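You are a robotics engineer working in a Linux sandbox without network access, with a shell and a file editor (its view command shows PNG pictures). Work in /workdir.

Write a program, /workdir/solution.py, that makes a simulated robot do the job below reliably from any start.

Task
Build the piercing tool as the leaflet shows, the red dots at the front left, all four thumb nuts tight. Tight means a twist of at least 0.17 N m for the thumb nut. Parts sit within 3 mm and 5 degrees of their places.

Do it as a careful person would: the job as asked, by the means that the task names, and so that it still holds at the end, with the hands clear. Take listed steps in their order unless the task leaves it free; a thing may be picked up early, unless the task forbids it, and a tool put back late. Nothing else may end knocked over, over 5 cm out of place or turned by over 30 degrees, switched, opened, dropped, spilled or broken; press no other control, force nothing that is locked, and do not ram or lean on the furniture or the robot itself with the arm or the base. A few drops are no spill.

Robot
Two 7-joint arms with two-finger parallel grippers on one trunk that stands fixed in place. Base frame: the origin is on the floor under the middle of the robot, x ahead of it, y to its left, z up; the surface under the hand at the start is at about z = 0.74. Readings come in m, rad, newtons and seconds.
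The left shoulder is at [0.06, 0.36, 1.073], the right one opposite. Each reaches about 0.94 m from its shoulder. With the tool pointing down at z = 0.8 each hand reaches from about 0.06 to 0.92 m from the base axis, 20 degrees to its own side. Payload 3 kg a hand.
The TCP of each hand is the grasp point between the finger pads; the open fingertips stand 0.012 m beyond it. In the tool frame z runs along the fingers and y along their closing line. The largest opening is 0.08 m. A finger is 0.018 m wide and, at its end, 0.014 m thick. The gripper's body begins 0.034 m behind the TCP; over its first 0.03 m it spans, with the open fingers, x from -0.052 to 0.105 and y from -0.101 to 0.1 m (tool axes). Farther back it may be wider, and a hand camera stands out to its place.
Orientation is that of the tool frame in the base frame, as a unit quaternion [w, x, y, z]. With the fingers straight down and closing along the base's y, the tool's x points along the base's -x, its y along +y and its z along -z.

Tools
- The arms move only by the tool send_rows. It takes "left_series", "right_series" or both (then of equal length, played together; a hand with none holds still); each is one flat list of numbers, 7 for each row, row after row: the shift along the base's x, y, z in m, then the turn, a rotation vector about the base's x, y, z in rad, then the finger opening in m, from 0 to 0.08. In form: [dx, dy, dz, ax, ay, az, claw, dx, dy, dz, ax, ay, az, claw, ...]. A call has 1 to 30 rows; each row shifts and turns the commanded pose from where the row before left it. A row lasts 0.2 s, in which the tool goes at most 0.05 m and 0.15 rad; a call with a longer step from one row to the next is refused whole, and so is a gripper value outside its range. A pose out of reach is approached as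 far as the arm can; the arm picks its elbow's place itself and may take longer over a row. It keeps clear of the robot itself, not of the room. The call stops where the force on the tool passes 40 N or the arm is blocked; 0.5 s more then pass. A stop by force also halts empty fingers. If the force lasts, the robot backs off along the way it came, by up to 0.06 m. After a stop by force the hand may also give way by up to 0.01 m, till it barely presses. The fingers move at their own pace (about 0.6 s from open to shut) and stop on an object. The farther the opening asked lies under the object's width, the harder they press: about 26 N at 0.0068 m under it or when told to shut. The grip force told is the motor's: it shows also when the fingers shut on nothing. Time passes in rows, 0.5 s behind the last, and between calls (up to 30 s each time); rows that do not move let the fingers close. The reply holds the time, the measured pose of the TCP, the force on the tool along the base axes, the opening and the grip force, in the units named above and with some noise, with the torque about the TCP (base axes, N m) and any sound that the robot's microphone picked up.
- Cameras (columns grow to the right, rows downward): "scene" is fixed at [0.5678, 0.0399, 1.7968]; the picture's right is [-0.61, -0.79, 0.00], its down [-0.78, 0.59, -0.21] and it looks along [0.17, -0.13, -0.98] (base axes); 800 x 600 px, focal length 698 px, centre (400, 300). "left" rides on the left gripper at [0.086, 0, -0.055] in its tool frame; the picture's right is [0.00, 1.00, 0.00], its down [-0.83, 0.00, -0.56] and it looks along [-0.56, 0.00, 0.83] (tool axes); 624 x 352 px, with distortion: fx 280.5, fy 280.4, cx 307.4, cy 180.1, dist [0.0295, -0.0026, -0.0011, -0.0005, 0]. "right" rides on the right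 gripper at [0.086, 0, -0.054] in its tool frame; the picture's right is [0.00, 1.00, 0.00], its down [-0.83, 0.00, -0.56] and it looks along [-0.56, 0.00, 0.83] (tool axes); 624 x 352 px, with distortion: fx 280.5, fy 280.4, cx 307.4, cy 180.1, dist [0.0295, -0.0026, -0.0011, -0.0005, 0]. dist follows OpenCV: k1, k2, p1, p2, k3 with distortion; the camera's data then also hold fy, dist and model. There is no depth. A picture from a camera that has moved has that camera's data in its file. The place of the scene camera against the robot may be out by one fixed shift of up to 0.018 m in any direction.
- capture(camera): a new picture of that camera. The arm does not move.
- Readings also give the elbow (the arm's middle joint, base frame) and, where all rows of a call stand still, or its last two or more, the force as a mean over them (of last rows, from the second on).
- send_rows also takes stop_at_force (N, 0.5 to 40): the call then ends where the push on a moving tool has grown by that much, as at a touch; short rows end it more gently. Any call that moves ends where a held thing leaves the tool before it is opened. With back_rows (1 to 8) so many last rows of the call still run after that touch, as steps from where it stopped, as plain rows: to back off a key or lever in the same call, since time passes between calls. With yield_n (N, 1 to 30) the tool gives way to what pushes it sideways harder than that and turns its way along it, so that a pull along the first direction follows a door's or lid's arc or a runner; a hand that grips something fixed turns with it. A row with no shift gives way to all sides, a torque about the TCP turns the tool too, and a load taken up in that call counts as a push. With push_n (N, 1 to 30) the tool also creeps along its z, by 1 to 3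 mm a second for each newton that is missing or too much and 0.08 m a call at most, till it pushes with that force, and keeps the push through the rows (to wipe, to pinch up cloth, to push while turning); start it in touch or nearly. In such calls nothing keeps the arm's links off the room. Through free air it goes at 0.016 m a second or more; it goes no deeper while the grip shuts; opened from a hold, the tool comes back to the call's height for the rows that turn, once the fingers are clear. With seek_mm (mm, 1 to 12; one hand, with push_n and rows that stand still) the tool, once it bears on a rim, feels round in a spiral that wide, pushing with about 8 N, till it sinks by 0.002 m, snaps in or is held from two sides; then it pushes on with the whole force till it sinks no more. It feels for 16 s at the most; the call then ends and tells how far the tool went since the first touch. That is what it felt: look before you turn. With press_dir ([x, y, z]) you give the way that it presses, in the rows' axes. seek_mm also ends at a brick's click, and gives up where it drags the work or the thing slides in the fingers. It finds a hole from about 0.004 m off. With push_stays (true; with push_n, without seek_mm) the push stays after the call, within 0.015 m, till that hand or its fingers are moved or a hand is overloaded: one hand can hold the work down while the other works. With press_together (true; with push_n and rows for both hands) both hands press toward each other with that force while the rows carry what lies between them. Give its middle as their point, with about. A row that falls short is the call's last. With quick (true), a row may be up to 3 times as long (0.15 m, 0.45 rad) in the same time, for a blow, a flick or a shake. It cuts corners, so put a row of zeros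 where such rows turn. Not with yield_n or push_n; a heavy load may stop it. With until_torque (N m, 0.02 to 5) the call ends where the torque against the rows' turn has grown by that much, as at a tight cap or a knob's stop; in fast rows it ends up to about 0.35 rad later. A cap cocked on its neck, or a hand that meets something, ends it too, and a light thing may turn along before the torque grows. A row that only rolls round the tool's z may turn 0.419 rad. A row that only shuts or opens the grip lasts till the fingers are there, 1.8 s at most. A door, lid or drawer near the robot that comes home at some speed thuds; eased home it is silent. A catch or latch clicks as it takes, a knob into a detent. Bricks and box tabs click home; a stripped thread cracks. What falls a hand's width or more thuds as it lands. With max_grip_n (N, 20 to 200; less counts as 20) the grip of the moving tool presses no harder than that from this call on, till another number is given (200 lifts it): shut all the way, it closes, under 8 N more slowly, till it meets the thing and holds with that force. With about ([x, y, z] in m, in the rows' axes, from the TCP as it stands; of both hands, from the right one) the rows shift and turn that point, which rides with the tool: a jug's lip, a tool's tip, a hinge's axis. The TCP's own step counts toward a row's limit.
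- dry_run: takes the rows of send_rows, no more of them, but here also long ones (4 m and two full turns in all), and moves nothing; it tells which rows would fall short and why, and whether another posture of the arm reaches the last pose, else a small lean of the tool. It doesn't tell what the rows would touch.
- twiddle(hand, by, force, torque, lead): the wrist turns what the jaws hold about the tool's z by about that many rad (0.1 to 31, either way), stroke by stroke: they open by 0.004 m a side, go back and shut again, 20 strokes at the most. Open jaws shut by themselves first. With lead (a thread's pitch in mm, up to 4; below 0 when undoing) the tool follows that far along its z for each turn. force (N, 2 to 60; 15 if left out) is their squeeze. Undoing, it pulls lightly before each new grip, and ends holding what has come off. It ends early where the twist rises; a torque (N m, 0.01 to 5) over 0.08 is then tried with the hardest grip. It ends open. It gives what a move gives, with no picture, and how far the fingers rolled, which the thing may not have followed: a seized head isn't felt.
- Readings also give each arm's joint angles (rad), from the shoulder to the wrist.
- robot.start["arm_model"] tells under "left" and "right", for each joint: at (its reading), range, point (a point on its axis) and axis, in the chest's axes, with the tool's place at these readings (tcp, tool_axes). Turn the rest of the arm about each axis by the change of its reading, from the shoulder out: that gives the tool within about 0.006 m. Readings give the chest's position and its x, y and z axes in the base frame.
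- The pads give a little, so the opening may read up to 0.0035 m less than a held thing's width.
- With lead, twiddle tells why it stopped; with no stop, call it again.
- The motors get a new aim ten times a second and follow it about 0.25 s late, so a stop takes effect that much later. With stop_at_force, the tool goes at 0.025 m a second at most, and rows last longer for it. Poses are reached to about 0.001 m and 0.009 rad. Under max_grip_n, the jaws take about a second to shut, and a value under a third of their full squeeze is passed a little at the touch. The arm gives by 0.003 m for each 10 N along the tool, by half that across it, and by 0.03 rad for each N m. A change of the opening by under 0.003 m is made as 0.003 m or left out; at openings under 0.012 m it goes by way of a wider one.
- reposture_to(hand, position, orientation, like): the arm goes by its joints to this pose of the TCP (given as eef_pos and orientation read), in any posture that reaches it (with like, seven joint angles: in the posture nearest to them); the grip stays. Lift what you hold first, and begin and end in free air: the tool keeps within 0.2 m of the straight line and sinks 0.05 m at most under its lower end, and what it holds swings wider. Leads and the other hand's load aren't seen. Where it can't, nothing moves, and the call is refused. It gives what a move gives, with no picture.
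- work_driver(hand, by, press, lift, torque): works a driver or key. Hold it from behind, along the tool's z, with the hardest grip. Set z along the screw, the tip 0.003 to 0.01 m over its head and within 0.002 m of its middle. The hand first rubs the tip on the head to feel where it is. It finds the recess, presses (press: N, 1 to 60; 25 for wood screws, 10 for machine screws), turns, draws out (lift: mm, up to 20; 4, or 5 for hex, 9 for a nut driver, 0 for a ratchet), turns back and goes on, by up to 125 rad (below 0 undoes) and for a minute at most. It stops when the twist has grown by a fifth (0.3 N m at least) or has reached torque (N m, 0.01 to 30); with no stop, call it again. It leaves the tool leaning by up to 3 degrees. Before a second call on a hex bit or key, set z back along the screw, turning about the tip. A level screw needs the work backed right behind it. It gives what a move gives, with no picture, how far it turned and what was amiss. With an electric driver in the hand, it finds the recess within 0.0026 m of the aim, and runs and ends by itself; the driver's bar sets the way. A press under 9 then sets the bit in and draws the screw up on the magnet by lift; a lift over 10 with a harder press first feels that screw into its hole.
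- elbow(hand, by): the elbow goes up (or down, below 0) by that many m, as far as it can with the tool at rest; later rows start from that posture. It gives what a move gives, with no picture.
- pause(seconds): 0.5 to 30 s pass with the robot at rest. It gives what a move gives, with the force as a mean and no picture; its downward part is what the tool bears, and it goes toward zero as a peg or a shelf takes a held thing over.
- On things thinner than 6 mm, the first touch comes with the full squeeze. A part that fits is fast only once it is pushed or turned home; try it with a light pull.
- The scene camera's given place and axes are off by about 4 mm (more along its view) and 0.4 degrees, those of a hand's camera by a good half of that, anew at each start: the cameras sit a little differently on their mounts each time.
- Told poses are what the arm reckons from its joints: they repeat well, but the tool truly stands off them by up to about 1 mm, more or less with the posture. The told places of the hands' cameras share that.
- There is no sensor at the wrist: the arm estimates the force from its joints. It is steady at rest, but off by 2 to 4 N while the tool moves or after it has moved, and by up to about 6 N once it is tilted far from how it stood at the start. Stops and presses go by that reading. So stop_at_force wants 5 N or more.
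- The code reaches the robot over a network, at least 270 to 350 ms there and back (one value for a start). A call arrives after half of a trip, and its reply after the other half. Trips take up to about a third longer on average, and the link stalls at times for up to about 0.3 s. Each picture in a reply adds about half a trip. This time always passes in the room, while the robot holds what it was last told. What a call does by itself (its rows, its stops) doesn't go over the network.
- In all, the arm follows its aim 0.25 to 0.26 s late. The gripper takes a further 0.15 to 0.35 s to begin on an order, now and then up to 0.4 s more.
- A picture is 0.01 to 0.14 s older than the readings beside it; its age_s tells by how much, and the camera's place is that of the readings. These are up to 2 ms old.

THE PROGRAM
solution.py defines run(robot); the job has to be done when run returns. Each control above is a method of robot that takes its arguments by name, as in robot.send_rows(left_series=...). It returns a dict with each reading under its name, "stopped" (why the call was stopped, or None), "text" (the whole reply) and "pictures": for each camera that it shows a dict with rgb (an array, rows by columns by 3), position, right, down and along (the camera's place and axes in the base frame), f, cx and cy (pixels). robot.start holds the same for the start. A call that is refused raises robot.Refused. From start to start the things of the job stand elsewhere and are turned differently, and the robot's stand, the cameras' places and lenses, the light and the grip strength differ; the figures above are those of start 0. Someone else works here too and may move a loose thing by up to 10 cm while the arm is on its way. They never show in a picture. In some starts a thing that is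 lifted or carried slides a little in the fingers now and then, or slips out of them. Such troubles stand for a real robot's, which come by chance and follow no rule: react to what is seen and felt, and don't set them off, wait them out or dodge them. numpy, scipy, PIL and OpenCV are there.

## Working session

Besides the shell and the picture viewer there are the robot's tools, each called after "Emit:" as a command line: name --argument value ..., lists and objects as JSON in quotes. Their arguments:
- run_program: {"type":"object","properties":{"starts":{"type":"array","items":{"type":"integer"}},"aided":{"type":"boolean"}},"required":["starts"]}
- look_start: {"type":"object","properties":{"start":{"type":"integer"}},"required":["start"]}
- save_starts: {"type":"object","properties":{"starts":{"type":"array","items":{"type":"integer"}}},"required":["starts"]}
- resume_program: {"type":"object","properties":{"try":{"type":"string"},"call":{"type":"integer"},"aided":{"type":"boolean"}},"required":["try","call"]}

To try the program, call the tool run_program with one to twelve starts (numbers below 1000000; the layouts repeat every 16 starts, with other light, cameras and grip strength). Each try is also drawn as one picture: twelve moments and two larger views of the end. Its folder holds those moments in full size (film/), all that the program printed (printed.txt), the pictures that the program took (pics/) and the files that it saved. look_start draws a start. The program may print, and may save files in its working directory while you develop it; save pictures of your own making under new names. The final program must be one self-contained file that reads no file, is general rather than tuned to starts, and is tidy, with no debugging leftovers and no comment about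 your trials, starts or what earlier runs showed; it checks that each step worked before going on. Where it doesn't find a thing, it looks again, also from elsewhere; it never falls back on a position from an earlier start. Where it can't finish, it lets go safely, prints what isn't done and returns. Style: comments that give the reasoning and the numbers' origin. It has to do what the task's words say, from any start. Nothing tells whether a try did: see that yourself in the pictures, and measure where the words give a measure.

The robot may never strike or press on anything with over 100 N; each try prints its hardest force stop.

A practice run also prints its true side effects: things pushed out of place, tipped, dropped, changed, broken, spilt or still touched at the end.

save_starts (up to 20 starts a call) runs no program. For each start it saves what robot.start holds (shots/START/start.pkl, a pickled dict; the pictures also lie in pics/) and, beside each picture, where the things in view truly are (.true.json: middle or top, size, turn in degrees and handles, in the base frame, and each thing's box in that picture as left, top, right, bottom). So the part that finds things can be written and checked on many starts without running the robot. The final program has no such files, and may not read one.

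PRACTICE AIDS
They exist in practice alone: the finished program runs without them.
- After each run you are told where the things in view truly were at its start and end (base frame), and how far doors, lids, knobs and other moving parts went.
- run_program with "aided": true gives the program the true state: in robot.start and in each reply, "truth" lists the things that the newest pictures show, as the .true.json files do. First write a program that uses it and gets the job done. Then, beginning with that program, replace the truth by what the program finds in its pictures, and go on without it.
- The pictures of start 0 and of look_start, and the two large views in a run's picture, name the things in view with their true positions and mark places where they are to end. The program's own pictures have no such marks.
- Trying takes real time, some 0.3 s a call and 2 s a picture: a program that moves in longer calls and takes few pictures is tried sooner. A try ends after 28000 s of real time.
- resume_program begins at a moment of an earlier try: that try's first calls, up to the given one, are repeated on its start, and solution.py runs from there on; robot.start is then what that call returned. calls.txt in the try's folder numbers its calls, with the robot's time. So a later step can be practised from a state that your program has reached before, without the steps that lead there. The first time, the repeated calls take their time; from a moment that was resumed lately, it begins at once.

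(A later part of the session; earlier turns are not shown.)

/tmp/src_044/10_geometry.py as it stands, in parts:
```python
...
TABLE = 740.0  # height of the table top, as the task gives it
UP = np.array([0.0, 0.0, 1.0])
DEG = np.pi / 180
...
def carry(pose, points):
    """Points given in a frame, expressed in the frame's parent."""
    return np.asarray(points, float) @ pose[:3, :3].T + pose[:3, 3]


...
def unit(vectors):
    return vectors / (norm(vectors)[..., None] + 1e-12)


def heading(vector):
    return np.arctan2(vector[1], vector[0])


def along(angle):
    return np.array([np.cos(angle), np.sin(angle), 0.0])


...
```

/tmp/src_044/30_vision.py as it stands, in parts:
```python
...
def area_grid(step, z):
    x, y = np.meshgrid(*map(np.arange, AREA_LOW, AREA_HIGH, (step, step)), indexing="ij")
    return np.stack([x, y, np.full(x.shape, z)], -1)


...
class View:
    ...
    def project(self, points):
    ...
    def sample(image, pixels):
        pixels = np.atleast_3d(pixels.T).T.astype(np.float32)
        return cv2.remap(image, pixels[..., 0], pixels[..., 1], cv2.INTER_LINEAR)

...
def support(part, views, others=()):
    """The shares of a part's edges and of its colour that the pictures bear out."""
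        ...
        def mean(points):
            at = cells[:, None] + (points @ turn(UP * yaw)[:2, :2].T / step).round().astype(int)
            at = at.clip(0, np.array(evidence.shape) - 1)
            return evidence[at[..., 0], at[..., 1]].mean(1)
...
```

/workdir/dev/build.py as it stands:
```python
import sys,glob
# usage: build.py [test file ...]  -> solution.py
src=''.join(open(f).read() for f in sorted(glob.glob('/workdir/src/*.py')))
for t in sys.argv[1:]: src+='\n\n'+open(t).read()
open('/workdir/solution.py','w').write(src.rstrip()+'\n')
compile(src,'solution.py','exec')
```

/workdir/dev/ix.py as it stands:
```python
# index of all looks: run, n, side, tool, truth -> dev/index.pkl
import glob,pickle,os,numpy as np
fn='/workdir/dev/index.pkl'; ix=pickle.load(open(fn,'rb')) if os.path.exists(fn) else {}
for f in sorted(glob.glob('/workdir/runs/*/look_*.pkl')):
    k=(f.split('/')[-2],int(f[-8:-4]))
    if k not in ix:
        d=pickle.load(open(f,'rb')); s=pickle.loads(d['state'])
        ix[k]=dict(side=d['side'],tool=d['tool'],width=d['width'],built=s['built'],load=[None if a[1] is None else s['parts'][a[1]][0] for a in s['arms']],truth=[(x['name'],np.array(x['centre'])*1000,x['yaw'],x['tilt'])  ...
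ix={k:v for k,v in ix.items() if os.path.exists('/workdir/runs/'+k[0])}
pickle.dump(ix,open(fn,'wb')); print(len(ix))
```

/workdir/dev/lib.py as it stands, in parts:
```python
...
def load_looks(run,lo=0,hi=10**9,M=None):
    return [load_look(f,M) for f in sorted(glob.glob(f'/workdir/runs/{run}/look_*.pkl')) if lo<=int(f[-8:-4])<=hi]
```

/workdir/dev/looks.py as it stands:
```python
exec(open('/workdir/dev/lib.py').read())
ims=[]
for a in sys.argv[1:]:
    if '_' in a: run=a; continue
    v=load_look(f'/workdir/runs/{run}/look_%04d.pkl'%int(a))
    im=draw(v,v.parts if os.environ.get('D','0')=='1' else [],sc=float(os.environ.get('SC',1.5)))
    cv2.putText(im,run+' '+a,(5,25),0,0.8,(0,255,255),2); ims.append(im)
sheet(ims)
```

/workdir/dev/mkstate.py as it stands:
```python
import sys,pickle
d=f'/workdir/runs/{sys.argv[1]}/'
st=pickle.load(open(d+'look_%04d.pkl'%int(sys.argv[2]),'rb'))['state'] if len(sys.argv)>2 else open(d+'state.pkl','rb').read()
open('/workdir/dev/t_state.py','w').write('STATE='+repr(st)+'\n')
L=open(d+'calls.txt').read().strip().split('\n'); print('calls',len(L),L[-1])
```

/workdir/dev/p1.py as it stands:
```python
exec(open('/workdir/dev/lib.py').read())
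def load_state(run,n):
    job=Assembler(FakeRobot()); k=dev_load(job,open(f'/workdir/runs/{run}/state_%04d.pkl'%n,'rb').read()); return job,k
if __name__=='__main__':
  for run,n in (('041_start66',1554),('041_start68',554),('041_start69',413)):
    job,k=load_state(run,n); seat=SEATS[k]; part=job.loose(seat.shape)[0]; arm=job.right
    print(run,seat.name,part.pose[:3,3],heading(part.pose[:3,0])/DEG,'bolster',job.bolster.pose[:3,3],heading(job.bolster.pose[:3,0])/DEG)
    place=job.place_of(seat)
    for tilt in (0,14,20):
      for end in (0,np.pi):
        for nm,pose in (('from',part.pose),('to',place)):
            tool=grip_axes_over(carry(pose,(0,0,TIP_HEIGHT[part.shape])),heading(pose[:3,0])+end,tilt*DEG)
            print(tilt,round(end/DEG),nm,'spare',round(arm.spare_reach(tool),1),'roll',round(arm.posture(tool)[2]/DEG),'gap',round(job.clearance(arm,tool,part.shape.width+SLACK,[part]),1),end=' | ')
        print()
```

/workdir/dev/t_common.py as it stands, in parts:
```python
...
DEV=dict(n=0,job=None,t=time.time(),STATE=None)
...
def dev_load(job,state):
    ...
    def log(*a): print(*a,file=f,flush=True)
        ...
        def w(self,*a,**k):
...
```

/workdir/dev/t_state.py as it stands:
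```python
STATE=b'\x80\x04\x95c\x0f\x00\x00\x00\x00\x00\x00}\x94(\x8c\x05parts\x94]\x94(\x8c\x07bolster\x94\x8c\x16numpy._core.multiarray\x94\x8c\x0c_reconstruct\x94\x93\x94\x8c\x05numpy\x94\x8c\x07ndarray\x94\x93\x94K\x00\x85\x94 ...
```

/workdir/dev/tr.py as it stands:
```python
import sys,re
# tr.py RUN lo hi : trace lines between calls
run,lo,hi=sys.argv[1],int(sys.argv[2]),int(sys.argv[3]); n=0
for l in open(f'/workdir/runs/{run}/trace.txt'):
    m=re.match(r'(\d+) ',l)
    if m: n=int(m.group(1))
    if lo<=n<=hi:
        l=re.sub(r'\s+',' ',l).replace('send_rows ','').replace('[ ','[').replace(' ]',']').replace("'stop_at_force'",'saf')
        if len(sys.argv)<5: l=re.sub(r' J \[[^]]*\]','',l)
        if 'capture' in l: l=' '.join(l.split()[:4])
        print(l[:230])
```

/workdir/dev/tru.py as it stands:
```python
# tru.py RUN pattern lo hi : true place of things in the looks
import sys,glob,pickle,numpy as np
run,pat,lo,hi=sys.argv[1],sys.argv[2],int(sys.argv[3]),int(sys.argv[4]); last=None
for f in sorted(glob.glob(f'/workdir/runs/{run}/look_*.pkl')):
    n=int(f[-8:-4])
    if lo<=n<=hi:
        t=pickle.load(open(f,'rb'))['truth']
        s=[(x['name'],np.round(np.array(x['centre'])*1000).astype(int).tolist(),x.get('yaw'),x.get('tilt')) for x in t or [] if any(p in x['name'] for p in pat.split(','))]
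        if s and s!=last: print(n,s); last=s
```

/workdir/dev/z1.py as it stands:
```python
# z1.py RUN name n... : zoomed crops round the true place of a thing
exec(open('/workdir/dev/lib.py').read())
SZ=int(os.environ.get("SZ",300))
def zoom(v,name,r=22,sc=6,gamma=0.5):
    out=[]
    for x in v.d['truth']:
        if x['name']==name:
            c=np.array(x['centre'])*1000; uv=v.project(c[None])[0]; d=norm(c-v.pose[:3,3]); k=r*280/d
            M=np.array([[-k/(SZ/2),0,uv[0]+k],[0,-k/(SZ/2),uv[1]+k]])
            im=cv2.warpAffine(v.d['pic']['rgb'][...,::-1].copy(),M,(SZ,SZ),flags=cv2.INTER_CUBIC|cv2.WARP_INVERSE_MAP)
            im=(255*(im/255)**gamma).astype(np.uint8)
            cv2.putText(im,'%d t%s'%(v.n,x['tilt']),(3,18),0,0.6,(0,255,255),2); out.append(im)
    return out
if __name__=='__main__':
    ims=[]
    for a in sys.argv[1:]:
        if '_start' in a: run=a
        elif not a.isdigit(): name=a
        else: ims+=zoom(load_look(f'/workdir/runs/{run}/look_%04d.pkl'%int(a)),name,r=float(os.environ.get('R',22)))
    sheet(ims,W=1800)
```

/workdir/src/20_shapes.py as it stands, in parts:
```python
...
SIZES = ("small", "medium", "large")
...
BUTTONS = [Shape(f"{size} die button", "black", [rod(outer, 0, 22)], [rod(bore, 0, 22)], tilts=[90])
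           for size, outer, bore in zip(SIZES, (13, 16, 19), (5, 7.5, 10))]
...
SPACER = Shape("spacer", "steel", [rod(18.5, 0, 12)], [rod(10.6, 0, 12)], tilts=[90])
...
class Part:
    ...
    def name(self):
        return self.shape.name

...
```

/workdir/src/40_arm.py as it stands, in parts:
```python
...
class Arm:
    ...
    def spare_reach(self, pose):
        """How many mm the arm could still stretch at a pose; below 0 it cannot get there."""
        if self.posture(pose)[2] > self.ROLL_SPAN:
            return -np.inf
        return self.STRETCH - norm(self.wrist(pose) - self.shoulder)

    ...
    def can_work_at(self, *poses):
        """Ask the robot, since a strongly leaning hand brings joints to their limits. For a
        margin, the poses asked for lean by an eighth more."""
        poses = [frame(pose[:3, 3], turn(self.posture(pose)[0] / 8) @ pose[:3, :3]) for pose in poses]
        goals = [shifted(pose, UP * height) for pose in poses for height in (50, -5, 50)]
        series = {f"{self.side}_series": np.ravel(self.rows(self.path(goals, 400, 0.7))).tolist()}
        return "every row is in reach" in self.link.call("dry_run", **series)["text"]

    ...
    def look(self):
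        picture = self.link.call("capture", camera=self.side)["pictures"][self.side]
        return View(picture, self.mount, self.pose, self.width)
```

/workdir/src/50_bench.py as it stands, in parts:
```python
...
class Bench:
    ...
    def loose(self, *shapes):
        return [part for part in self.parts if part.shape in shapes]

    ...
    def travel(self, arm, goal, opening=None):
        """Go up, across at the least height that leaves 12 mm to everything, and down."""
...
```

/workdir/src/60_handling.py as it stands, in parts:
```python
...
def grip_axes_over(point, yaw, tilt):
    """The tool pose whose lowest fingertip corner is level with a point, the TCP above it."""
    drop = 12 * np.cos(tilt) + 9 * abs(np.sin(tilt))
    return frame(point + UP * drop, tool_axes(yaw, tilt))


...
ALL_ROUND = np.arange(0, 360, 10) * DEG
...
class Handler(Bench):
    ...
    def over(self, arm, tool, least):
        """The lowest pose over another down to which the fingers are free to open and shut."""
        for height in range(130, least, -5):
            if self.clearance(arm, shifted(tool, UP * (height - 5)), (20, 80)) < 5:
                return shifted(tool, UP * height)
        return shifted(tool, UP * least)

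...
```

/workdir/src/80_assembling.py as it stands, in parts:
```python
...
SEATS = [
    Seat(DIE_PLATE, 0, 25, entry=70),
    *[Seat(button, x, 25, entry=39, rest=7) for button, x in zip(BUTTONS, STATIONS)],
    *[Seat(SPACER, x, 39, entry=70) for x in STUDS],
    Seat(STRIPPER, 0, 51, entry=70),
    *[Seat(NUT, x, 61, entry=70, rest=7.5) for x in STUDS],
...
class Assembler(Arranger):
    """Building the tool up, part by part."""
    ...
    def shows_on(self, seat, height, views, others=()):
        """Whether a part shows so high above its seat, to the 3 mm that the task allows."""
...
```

View /workdir/v/a.png

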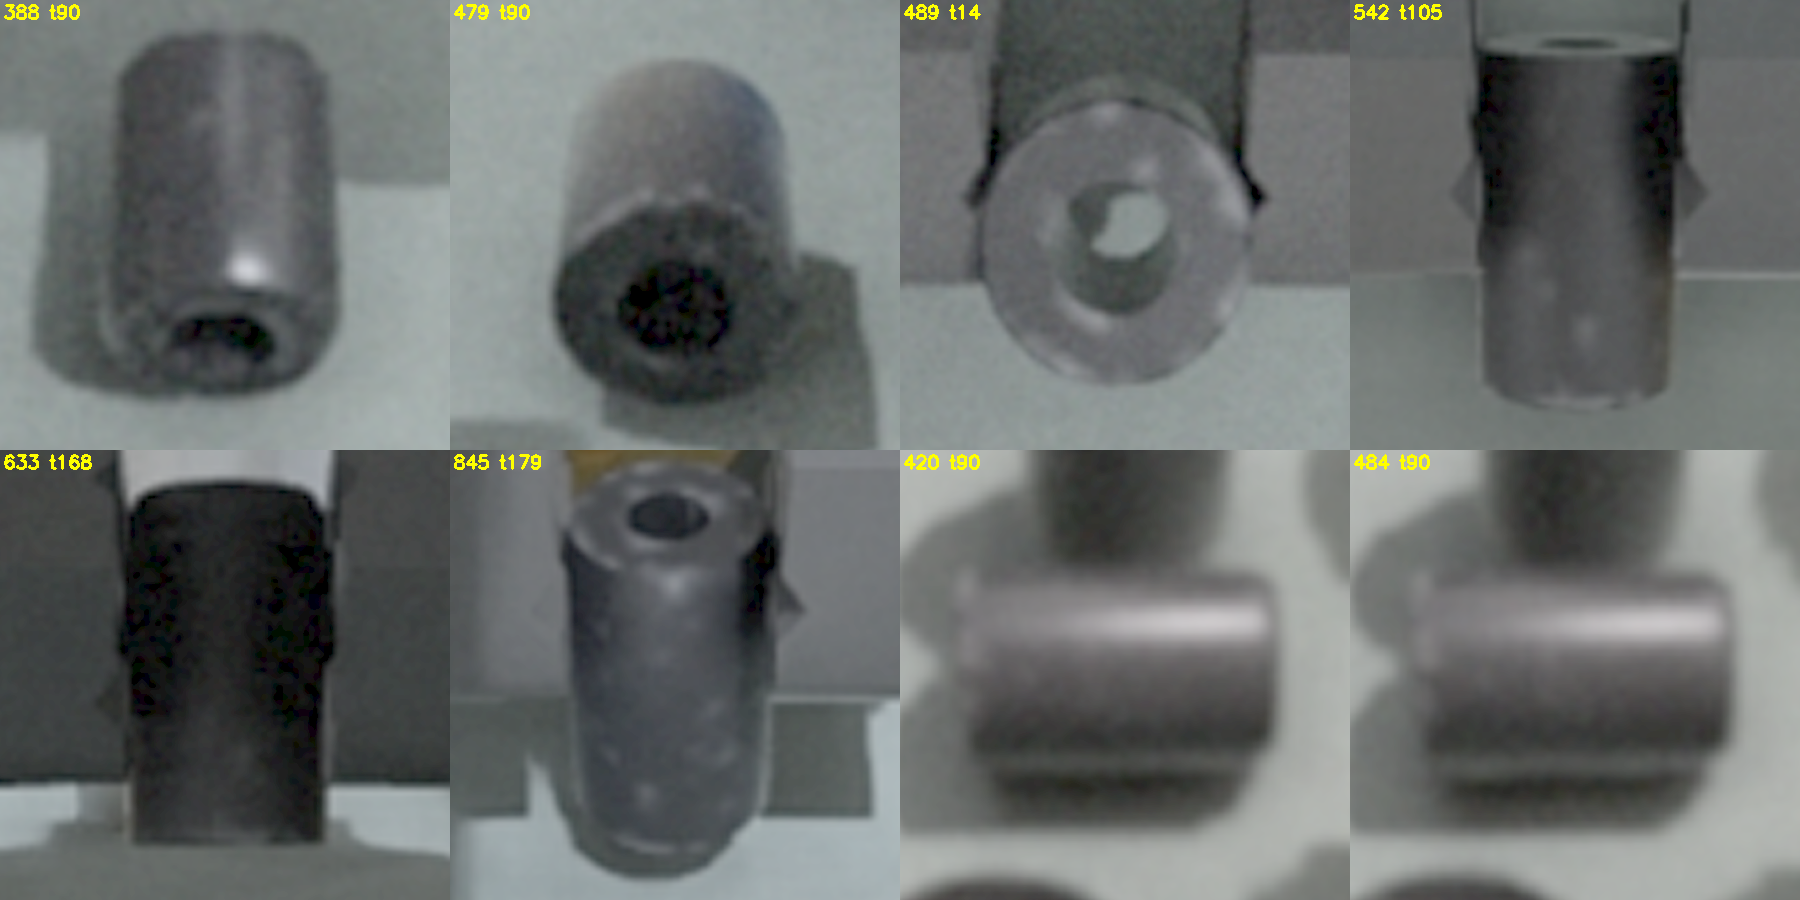

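```bash
cd /workdir && python3 dev/mkstate.py 048_start80 640 && cat > dev/t_go.py <<'E'
def run(robot):
    job=Assembler(robot); k=dev_load(job,STATE); arm=job.left
    for p in job.loose(*BUTTONS):
      for tilt in (-22,0):
        for yaw in range(-180,180,60):
            tool=grip_axes_over(p.middle,yaw*DEG,tilt*DEG)
            pose=job.over(arm,tool,10)
            if arm.spare_reach(pose)>5 and arm.can_work_at(pose):
                try:
                    job.travel(arm,pose,opening=80); arm.look(); print(p.name[:5],tilt,yaw,round(pose[2,3]-tool[2,3]),DEV['n'],end=' | ')
                except Setback as e: print(e)
E
python3 dev/build.py dev/t_common.py dev/t_state.py dev/t_go.py
```

```text
calls 893 893 1752.8 s reposture_to
```

Emit:
resume_program --try "048_start80" --call 640 --aided true

```text
start 80: the program ran to its end; ended at 1461 s after 144 calls; force stops 0; side effects: none; picture: runs/049_start80/film.png
truly, at the start (base frame, m): bolster middle [0.793, -0.109, 0.796], turned -82.0 degrees; die plate middle [0.901, -0.27, 0.747], turned -92.0 degrees; small die button middle [0.678, 0.186, 0.751], turned -86.0 degrees; small punch middle [0.881, 0.172, 0.773], turned -118.0 degrees; medium die button middle [0.754, 0.067, 0.751], turned -124.0 degrees; medium punch middle [0.857, 0.128, 0.773], turned -118.0 degrees; large die button middle [0.782, 0.107, 0.751], turned -69.0 degrees; large punch middle [0.904, 0.216, 0.773], turned -118.0 degrees; spacer middle [0.608, -0.054, 0.746], turned -90.0 degrees; spacer middle [0.679, 0.127, 0.746], turned -55.0 degrees; stripper plate middle [0.75, -0.371, 0.745], turned -88.0 degrees; die spring middle [0.624, 0.12, 0.77], turned -118.0 degrees; die spring middle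 [0.719, 0.175, 0.77], turned -81.0 degrees; punch holder middle [0.767, -0.509, 0.761], turned -16.0 degrees; backing plate middle [0.654, -0.356, 0.75], turned -126.0 degrees; thumb nut middle [0.703, -0.031, 0.747], turned -60.0 degrees
truly, at the end (base frame, m): bolster middle [0.697, -0.049, 0.796], turned -90.0 degrees; die plate middle [0.697, -0.049, 0.774], turned -90.0 degrees; small die button middle [0.648, 0.194, 0.751], turned 54.0 degrees; small punch middle [0.881, 0.172, 0.773], turned -118.0 degrees; medium die button middle [0.79, 0.162, 0.751], turned -105.0 degrees; medium punch middle [0.857, 0.128, 0.773], turned -118.0 degrees; large die button middle [0.782, 0.107, 0.751], turned -69.0 degrees; large punch middle [0.904, 0.216, 0.773], turned -118.0 degrees; spacer middle [0.605, -0.111, 0.746], turned -89.0 degrees; spacer middle [0.679, 0.127, 0.746], turned -55.0 degrees; stripper plate middle [0.75, -0.371, 0.745], turned -88.0 degrees; die spring middle [0.624, 0.12, 0.77], turned -118.0 degrees; die spring middle [0.719, 0.175, 0.77], turned -81.0 degrees; punch holder middle [0.767, -0.509, 0.761], turned -16.0 degrees; backing plate middle [0.654, -0.356, 0.75], turned -126.0 degrees; thumb nut middle [0.6, 0.01, 0.747], turned -10.0 degrees
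large -22 -120 20 5 | large -22 -60 55 10 | large -22 0 20 15 | large -22 60 20 20 | large 0 -180 20 26 | large 0 -120 20 31 | large 0 -60 60 36 | large 0 0 20 41 | large 0 60 20 46 | mediu -22 -120 50 51 | mediu -22 -60 20 56 | mediu -22 0 25 61 | mediu -22 60 40 66 | mediu 0 -180 20 72 | mediu 0 -120 40 77 | mediu 0 -60 20 82 | mediu 0 0 20 87 | mediu 0 60 40 92 | small -22 -180 25 98 | small -22 -120 45 103 | small -22 -60 15 108 | small -22 0 40 113 | small -22 60 50 118 | small 0 -180 35 124 | small 0 -120 55 129 | small 0 -60 15 134 | small 0 0 35 139 | small 0 60 55 144 |
```

```bash
cd /workdir && SZ=300 R=16 python3 dev/z1.py 049_start80 "small die button" 98 103 108 113 118 124 129 134 139 144 "medium die button" 51 56 61 66 72 82 "large die button" 5 15
```

```text
(no output)
```

View /workdir/v/a.png

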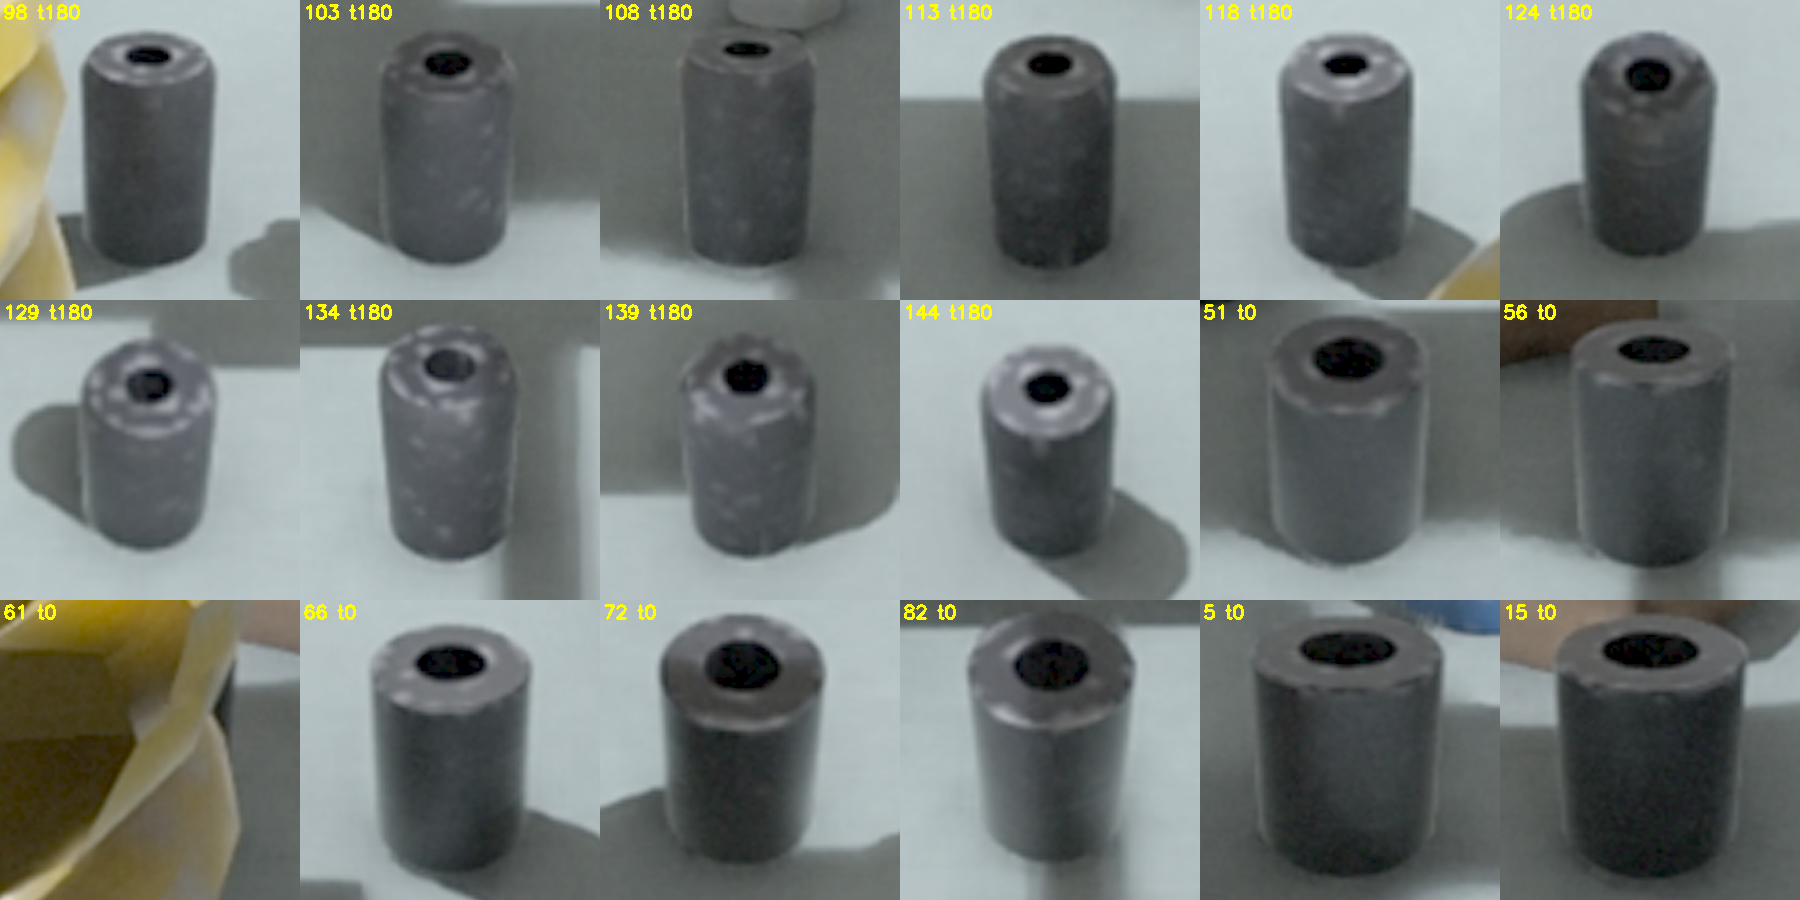

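```bash
cd /workdir && python3 dev/ix.py && cat > dev/e3.py <<'E'
exec(open('/workdir/dev/e2.py').read().split('def face')[0])
def top_shortfall(p,v,a0,a1):
    R,r=p.shape.width/2,p.shape.holes[0][3]
    top=carry(p.pose,UP*22)
    ring=np.array([along(a) for a in ALL_ROUND])
    g=np.arange(-2.5,2.51,0.1); cs=top+np.array([(a,b,0) for a in g for b in g])
    val=lambda pts: v.sample(v.image,v.project(pts)).mean(-1)
    sc=(np.log(val(cs[:,None]+ring*(r+0.6))+0.02)-np.log(val(cs[:,None]+ring*(r-0.6))+0.02)).mean(1)
    c=cs[sc.argmax()]
    away=heading(c-v.pose[:3,3]); arc=np.array([along(away+s*a*DEG) for a in range(a0,a1+1,5) for s in(1,-1)])
    rad=np.arange(R-2.4,R+1.5,0.1)
    prof=val(c+rad[:,None,None]*arc)**GAM
    gr=prof[8:]-prof[:-8]; k=gr.argmax(0); w=gr.max(0).clip(0)
    sh=(rad[k+4]-R).reshape(-1,2).mean(1); w=w.reshape(-1,2).min(1)
    return (sh*w**2).sum()/((w**2).sum()+1e-12),w.mean()/val(area_grid(20,TABLE)).max()**GAM,sc.max()
up=np.array([c[2]<90 for c in cases]); el=np.array([np.arcsin(unit(c[3].pose[:3,3]-c[4].middle-11*UP)[2])/DEG for c in cases])
for GAM in (1,2):
 for a0,a1 in ((0,75),(35,75)):
  res=np.array([top_shortfall(p,v,a0,a1) for run,n,t,v,p,o in cases]); ok=res[:,1]>0.12
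  print(GAM,a0,a1,ok.mean()); print(' down low',res[~up&ok&(el<35),0],'high',res[~up&ok&(el>35),0])
  print(' up low',res[up&ok&(el<35),0])
  for nm in SIZES:
    m=ok&up&(el>35)&np.array([c[4].name.startswith(nm) for c in cases]); print(' ',nm,m.sum(),np.percentile(res[m,0],[0,5,50,95,100]))
E
python3 dev/e3.py
```

```text
7074
258
1 0 75 0.6085271317829457
 down low [-0.78 -0.77 -0.74] high [-0.62 -0.65 -0.65 -1.1  -0.44 -0.95]
 up low [-0.38]
  small 43 [-0.31 -0.15 -0.    0.13  0.15]
  medium 65 [-0.38 -0.29 -0.18 -0.06 -0.03]
  large 39 [-0.48 -0.47 -0.21 -0.06  0.17]
1 35 75 0.6589147286821705
 down low [-0.75 -0.72 -0.72] high [-0.57 -0.67 -0.61 -0.59 -0.91 -0.46 -0.87]
 up low [-0.81 -0.4 ]
  small 49 [-0.2  -0.06  0.05  0.16  0.18]
  medium 68 [-0.47 -0.24 -0.15 -0.    0.03]
  large 41 [-0.44 -0.35 -0.16  0.02  0.17]
2 0 75 0.38372093023255816
 down low [-0.56 -0.54 -0.56] high [-0.48 -0.44 -0.47 -0.76 -0.29 -0.8 ]
 up low [-0.65 -0.17]
  small 24 [-0.12 -0.03  0.18  0.29  0.31]
  medium 41 [-0.24 -0.11  0.    0.1   0.12]
  large 23 [-0.33 -0.23 -0.06  0.12  0.27]
2 35 75 0.437984496124031
 down low [-0.58 -0.54 -0.51] high [-0.38 -0.41 -0.44 -0.74 -0.3  -0.68]
 up low [-0.69 -0.19]
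  small 30 [0.11 0.13 0.26 0.34 0.35]
  medium 44 [-0.22 -0.04  0.03  0.15  0.18]
  large 28 [-0.2  -0.17  0.01  0.13  0.16]
```

```bash
cd /workdir && for s in small medium large; do for r in 81 82 83 87 89 92; do awk -v s="$s" '/^# take/{on=index($0,s" die")>0} on&&/^[0-9]/&&/\[ 0\.  0\. 15\.\]/{match($0,/ w [0-9.]+/); printf "%s", substr($0,RSTART+2,RLENGTH-2); on=0}' runs/048_start$r/trace.txt; done; echo " $s"; done; python3 dev/tr.py 048_start84 452 463; python3 dev/tr.py 048_start84 294 306 | cut -c1-150; python3 dev/tr.py 048_start80 118 132 | grep -v "^[0-9]* [0-9.]* [lr] " | cut -c1-150;  D=1 SC=1 python3 dev/looks.py 048_start84 462 298 302 306 048_start80 124 128 132
```

```text
 13.0 13.0 12.9 12.9 12.8 12.8 12.6 12.6 12.7 12.7 small
 15.2 15.2 15.2 15.2 15.6 15.2 15.2 15.2 15.2 15.2 15.2 15.4 15.2 15.2 15.3 15.3 medium
 18.5 19.2 18.2 18.3 18.3 18.2 18.2 18.2 18.2 18.2 large
452 897.1 l 3 [0. 0. 15.] 0.0 -> [582.2 -34.5 769.6] F [0.2, -0.1, -3.3] w 17.9 41.3 
453 898.8 l 3 [0. 0. 73.8] 0.0 -> [582.6 -34.4 842.9] F [2.5, 0.7, -1.9] w 17.9 41.1 
454 901.1 l 7 [87.83 37.4 0.] 0.0 -> [669.7 2.5 843.] F [-0.5, -0.3, -2.0] w 17.9 41.3 
455 902.4 l 1 [0. -0. -10.] 0.0 {saf: 15} -> [670.2 2.4 833.5] F [1.8, -0.1, 1.7] w 17.9 40.4 
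456 902.4 capture l
# measure_grip ['left', ''] real 980 
# support spacer [0.49 0.89] [670.39 1.67 818.14] 
# support spacer [0.23 0.4] [670.39 1.67 815.81] 
# support spacer [0.35 0.89] [670.35 1.88 819.22] 
# grip change [0.21 -0.01 -0.02] [-0.01 -1.05 0.] 
# sight_tool [''] real 980 
# support bolster [0.79 0.51] [672.64 -50.65 740.15] 
457 904.2 l 1 [-0.05 -0.74 -1.85] 0.0 -> [669.6 1.2 830.7] F [1.9, 0.4, -1.4] w 17.9 40.5 
458 905.4 l 1 [0.55 0.35 -3.25] 0.0 -> [670.3 2.1 828.1] F [-1.0, 1.0, 0.2] w 17.9 40.9 
459 910.2 l 19 [0. 0. -37.] 0.0 {saf: 6} -> [670.5 2. 793.5] F [0.1, 2.1, 3.7] w 17.9 41.0 
460 911.8 l 1 [0. 0. 0.] 27.9 -> [670.4 2.1 791.8] F [0.7, -0.9, 0.2] w 27.9 0.0 
461 913.5 l 4 [0. 0. 25.] 27.9 -> [670.7 1.9 816.6] F [2.4, 1.4, -3.5] w 27.9 0.1 
462 913.5 capture l
# shows_on ['left spacer', '', '', ''] real 989 
# support spacer [0. 0.] [670.08 1.29 779.] 
# seen False 
# SETBACK the left spacer does not show on its seat 
# let_go ['left'] real 989 
463 915.6 l 1 [0. 0. 0.] 37.9 -> [670.8 1.8 816.6] F [2.4, 1.4, -3.4] w 37.7 0.0 
294 595.9 l 8 [2.56 -2.56 35.] 0.0 -> [671.7 -23.7 818.8] F [-0.4, 2.8, -2.3] w 0.0 31.8 
# install ['medium die button'] real 745 
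# choose ['medium die button'] real 745 
# chose left [740.35 120.06 751.] tilt 0 
# take ['left', 'medium die button', ''] real 746 
295 598.1 l 3 [0. 0. 64.] 0.0 -> [671.3 -23.8 882.3] F [1.9, 0.5, -1.0] w 0.0 31.7 
296 599.8 l 4 [68.8 144.07 0.] 80.0 -> [740.6 119.9 883.5] F [0.9, 1.6, -1.3] w 80.1 0.1 
297 604.4 l 8 [0. 0. -90.] 80.0 {saf: 15} -> [740.3 120.1 793.3] F [1.3, -1.0, 0.4] w 80.1 0.0 
298 604.4 capture l
# support medium die button [0.09 0.] [742.21 122.03 740.] 
299 606.4 l 2 [0. 0. 40.] 80.0 -> [740.1 120.6 832.8] F [0.2, 1.7, -1.6] w 80.1 0.0 
300 610.0 l 13 [0. 0. 0.] 80.0 -> [740.1 120.5 833.] F [1.6, -0.7, -0.3] w 80.1 0.0 
301 611.4 l 1 [0. 0. -10.] 80.0 {saf: 15} -> [740.4 120.2 823.6] F [-0.4, 1.4, 0.4] w 80.1 0.1 
302 611.4 capture l
303 613.1 l 1 [0. 0. 10.] 80.0 -> [740.3 120.6 832.9] F [1.5, 2.1, -2.2] w 80.1 0.0 
304 619.0 l 25 [0. 0. 0.] 80.0 -> [740.4 120.9 833.3] F [0.4, 0.0, -0.5] w 80.1 0.1 
305 620.3 l 1 [0. 0. -10.] 80.0 {saf: 15} -> [740.3 120.7 823.5] F [1.7, 0.0, 0.6] w 80.1 0.1 
306 620.3 capture l
# SETBACK the medium die button does not show where it should be 
# let_go ['left'] real 760 
124 217.9 capture r
# support thumb nut [0.26 0.37] [614.65 -101.22 740.] 
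# support thumb nut [0.29 0.34] [615.18 -100.88 740.] 
# support thumb nut [0.3 0.39] [615.29 -100.76 740.] 
# support thumb nut [0.27 0.39] [615.13 -100.53 740.] 
# support thumb nut [0.27 0.42] [615.11 -101.21 740.] 
# support thumb nut [0.25 0.26] [614.23 -104.93 740.] 
# support thumb nut [0.26 0.42] [615.49 -100.54 740.] 
128 224.7 capture r
132 234.1 capture r
# SETBACK the thumb nut does not show where it should be 
# let_go ['left'] real 485 
```

View /workdir/v/a.png

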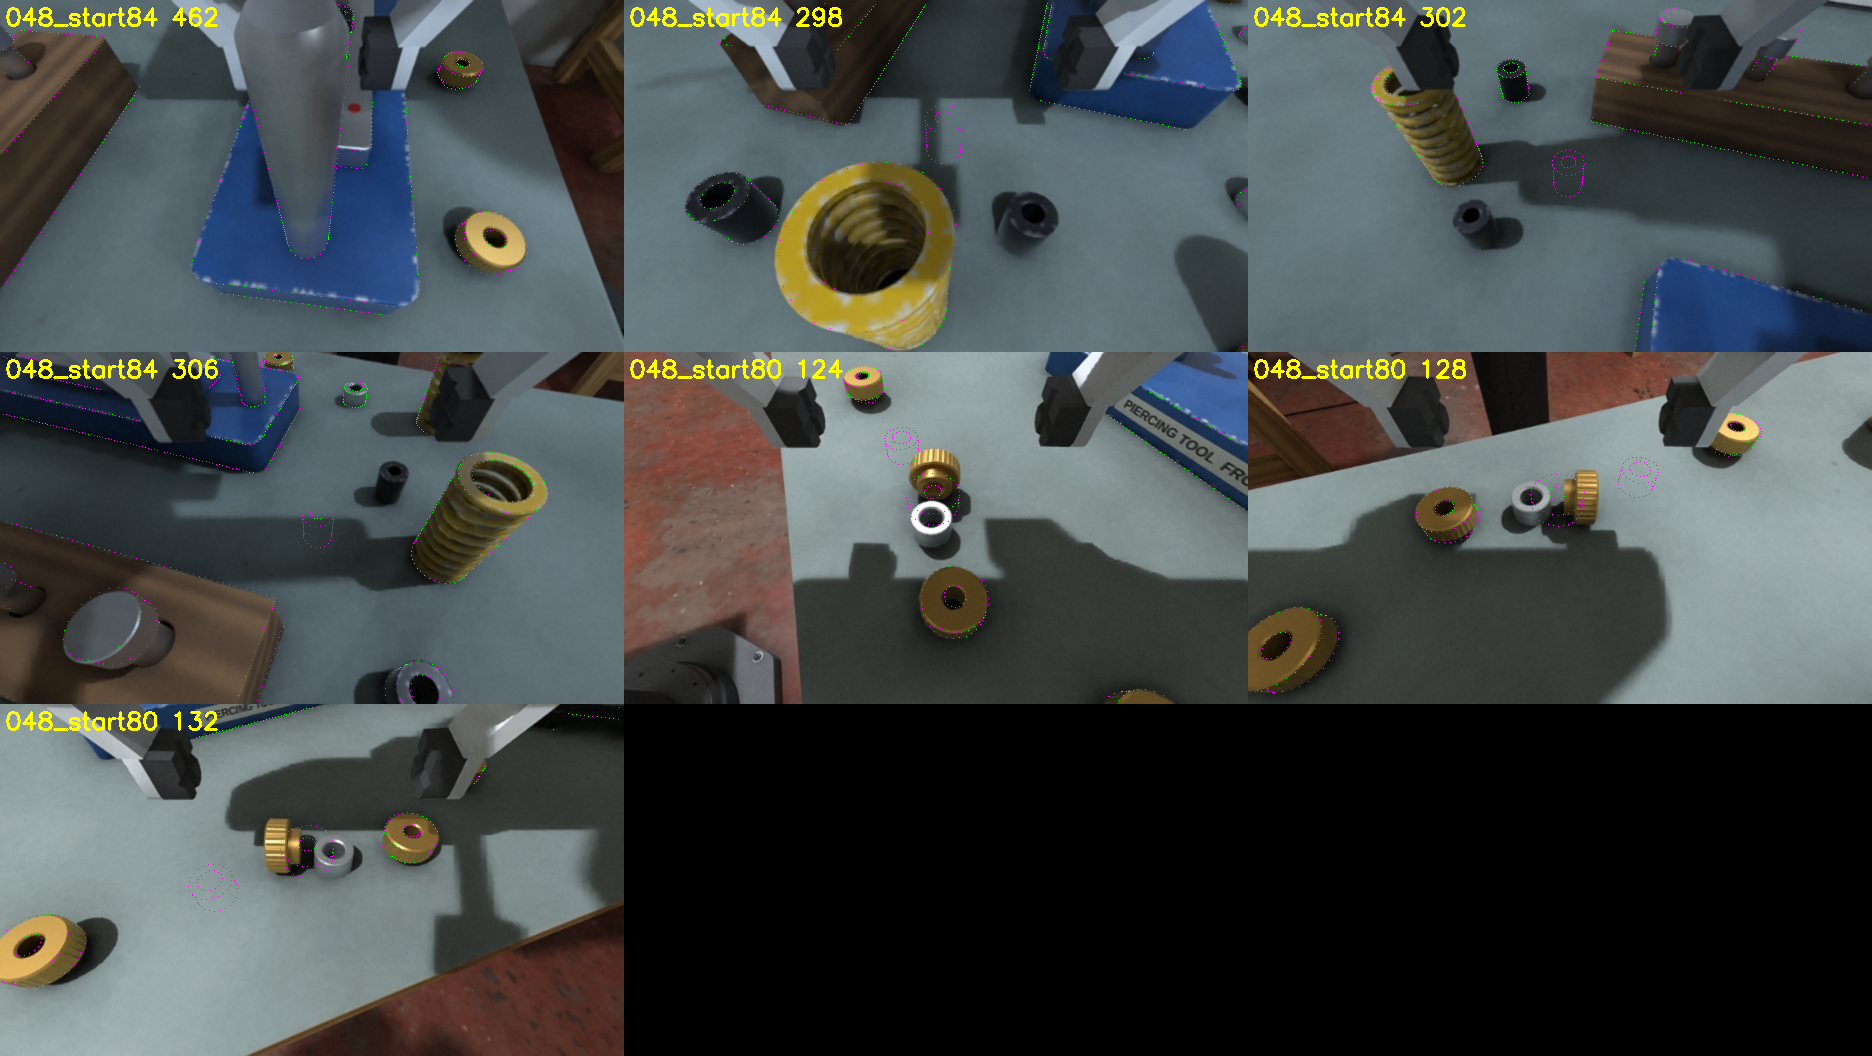

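```bash
cd /workdir && cat > /tmp/a.py <<'E'
__name__='x'
exec(open('/workdir/dev/p1.py').read())
for n,lo in ((518,463),(625,565),(730,668)):
    job,k=load_state('048_start84',n); vs=load_looks('048_start84',lo,n)[-19:]
    print(n,[(p.middle,round(p.tilt/DEG),np.round(support(p,vs,job.parts),2)) for p in job.loose(SPACER)],[p.name for p in job.missing],job.shows_on(SEATS[k],0,vs,job.parts))
E
python3 /tmp/a.py; python3 dev/tru.py 048_start84 spacer 441 730; python3 dev/tru.py 048_start86 "plate" 0 400; python3 dev/tr.py 048_start86 298 318 | grep -v support | cut -c1-140; python3 dev/tru.py 048_start85 "small punch" 700 1222
```

```text
518 [(array([607.38, 104.41, 746.  ]), 0, array([0.78, 0.97])), (array([1000.05, -315.46,  749.14]), 90, array([0.37, 0.97]))] [] True
625 [(array([590.41,  90.7 , 746.  ]), 0, array([0.85, 0.98])), (array([1003.35, -317.86,  749.14]), 90, array([0.44, 0.91]))] [] True
730 [(array([589.16,  91.4 , 746.  ]), 0, array([0.84, 0.98])), (array([1003.1 , -320.15,  749.14]), 90, array([0.42, 0.67]))] [] True
445 [('spacer', [583, -36, 746], -125.0, 0), ('spacer', [608, 103, 746], -89.0, 0)]
456 [('spacer', [670, 1, 825], -175.0, 0), ('spacer', [608, 103, 746], -89.0, 0)]
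462 [('spacer', [670, 1, 785], -176.0, 0), ('spacer', [608, 103, 746], -89.0, 0)]
530 [('spacer', [670, 1, 785], -176.0, 0), ('spacer', [670, 1, 826], -99.0, 0)]
542 [('spacer', [670, 1, 785], -176.0, 0), ('spacer', [670, 1, 825], -99.0, 0)]
555 [('spacer', [670, 1, 785], -176.0, 0), ('spacer', [670, 1, 825], -98.0, 1)]
568 [('spacer', [670, 1, 785], -176.0, 0), ('spacer', [590, 90, 758], -5.0, 1)]
575 [('spacer', [670, 1, 785], -176.0, 0), ('spacer', [591, 90, 746], -5.0, 0)]
636 [('spacer', [670, 1, 785], -176.0, 0), ('spacer', [670, 0, 825], -15.0, 0)]
647 [('spacer', [670, 1, 785], -175.0, 0), ('spacer', [670, 0, 824], -15.0, 1)]
660 [('spacer', [670, 1, 785], -175.0, 0), ('spacer', [669, 1, 826], -15.0, 0)]
671 [('spacer', [670, 1, 785], -176.0, 0), ('spacer', [589, 90, 759], 107.0, 0)]
678 [('spacer', [670, 1, 785], -176.0, 0), ('spacer', [590, 90, 746], 107.0, 0)]
3 [('die plate', [930, -307, 747], -87.0, 0), ('stripper plate', [816, -345, 745], -82.0, 0), ('backing plate', [713, -339, 750], -87.0, 0)]
202 [('die plate', [930, -307, 747], -87.0, 0), ('stripper plate', [630, -341, 756], -82.0, 0), ('backing plate', [713, -339, 750], -87.0, 0)]
209 [('die plate', [930, -307, 747], -87.0, 0), ('stripper plate', [630, -341, 745], -82.0, 0), ('backing plate', [713, -339, 750], -87.0, 0)]
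213 [('die plate', [930, -307, 747], -87.0, 0), ('stripper plate', [630, -341, 745], -82.0, 0), ('backing plate', [790, -337, 750], -94.0, 0)]
226 [('die plate', [839, -313, 747], -81.0, 0), ('stripper plate', [630, -341, 745], -82.0, 0), ('backing plate', [789, -337, 750], -92.0, 0)]
298 555.3 capture l
# install ['die plate'] real 737 
# choose ['die plate'] real 737 
# free ['die plate'] real 737 
# take ['right', 'punch holder', ''] real 742 
299 585.0 l 24 [-392.38 288.3 118.21] 80.0 -> [398.6 449.7 1049.] F [0.9, -0.6, -2.0] w 80.0 0.0 
300 587.9 r 10 [351.11 -27.91 -227.] 80.0 -> [750.1 -478.7 822.6] F [-0.7, 0.4, 1.4] w 80.0 0.1 
301 590.2 r 4 [0. 0. -38.5] 80.0 {saf: 15} -> [750.7 -478.7 783.1] F [0.1, 0.5, 2.3] w 80.0 0.1 
302 590.2 capture r
303 592.2 r 1 [0. 0. 0.] 54.0 -> [750.8 -478.7 783.5] F [0.1, 0.5, 2.3] w 54.0 0.1 
304 594.8 r 9 [0.97 -0.04 -30.] 54.0 {saf: 10} -> [751.8 -478.7 753.5] F [0.3, 0.1, 2.9] w 54.1 0.4 
305 595.8 r 1 [0.29 0.75 1.] 54.0 -> [752. -477.6 754.3] F [0.2, -1.4, 2.0] w 54.0 0.1 
306 597.5 r 1 [0. 0. 0.] 0.0 -> [752. -477.6 754.4] F [0.7, 0.3, 0.6] w 44.0 24.0 
307 598.9 r 3 [0. 0. 15.] 0.0 -> [751.5 -477.2 768.4] F [0.5, -1.3, -3.8] w 44.0 24.2 
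# put_down ['right', '', ''] real 762 
308 599.9 r 1 [0. 0. 16.9] 0.0 -> [751.8 -477.3 785.2] F [0.1, 0.6, -3.5] w 44.0 24.4 
309 601.1 r 2 [17.84 -22.06 0.] 0.0 -> [769.6 -499.5 786.1] F [-0.3, 1.4, -3.2] w 44.0 24.4 
310 602.7 r 2 [0. 0. -20.] 0.0 {saf: 15} -> [769.7 -499.6 766.3] F [1.4, -0.9, -1.5] w 44.0 24.0 
311 602.7 capture r
# measure_grip ['right', ''] real 768 
# grip change [-0.03 0.3 -0.04] [-0.16 0.1 0.21] 
312 605.6 r 8 [-0.04 -0.26 -13.54] 0.0 {saf: 6} -> [770.3 -499.9 754.5] F [1.0, -0.6, 1.7] w 44.0 24.1 
313 606.8 r 1 [0. 0. 0.] 54.0 -> [770.1 -500. 753.6] F [1.4, 0.0, 5.0] w 53.9 0.0 
314 608.4 r 4 [0. 0. 25.] 54.0 -> [769.6 -499.7 777.5] F [0.4, -0.1, -0.7] w 54.0 0.1 
315 609.6 r 2 [0. 0. 45.14] 54.0 -> [769.2 -499.7 822.8] F [0.8, -0.9, 0.5] w 54.0 0.0 
316 611.1 r 1 [0.54 0.6 0.] 80.0 -> [770.5 -499.7 822.7] F [-0.8, -0.5, 2.2] w 80.0 0.1 
317 612.3 r 1 [0. 0. -10.] 80.0 {saf: 15} -> [770.4 -499.4 813.2] F [0.0, -0.1, 2.3] w 80.0 0.0 
318 612.3 capture r
# free ['die plate'] real 778 
# SETBACK no hand can get at the die plate 
# let_go ['left'] real 783 
706 [('small punch', [854, 116, 774], -86.0, 1)]
724 [('small punch', [855, 115, 774], -67.0, 6)]
780 [('small punch', [702, -3, 876], 33.0, 6)]
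791 [('small punch', [703, -4, 881], 35.0, 7)]
804 [('small punch', [702, -10, 886], 32.0, 26)]
815 [('small punch', [604, -9, 795], -66.0, 28)]
821 [('small punch', [617, -11, 745], -95.0, 84)]
903 [('small punch', [614, -10, 745], -97.0, 85)]
980 [('small punch', [611, 139, 758], -2.0, 85)]
987 [('small punch', [611, 138, 745], -2.0, 85)]
1002 [('small punch', [611, 139, 778], 177.0, 1)]
1009 [('small punch', [627, 159, 745], 141.0, 84)]
1086 [('small punch', [629, 161, 778], -8.0, 1)]
1093 [('small punch', [635, 135, 745], 12.0, 84)]
1172 [('small punch', [621, 149, 755], 171.0, 81)]
1179 [('small punch', [620, 149, 745], 171.0, 84)]
1196 [('small punch', [621, 149, 780], -79.0, 0)]
1203 [('small punch', [621, 149, 767], -79.0, 0)]
1216 [('small punch', [702, 0, 877], -79.0, 1)]
1222 [('small punch', [701, -1, 823], -79.0, 0)]
```

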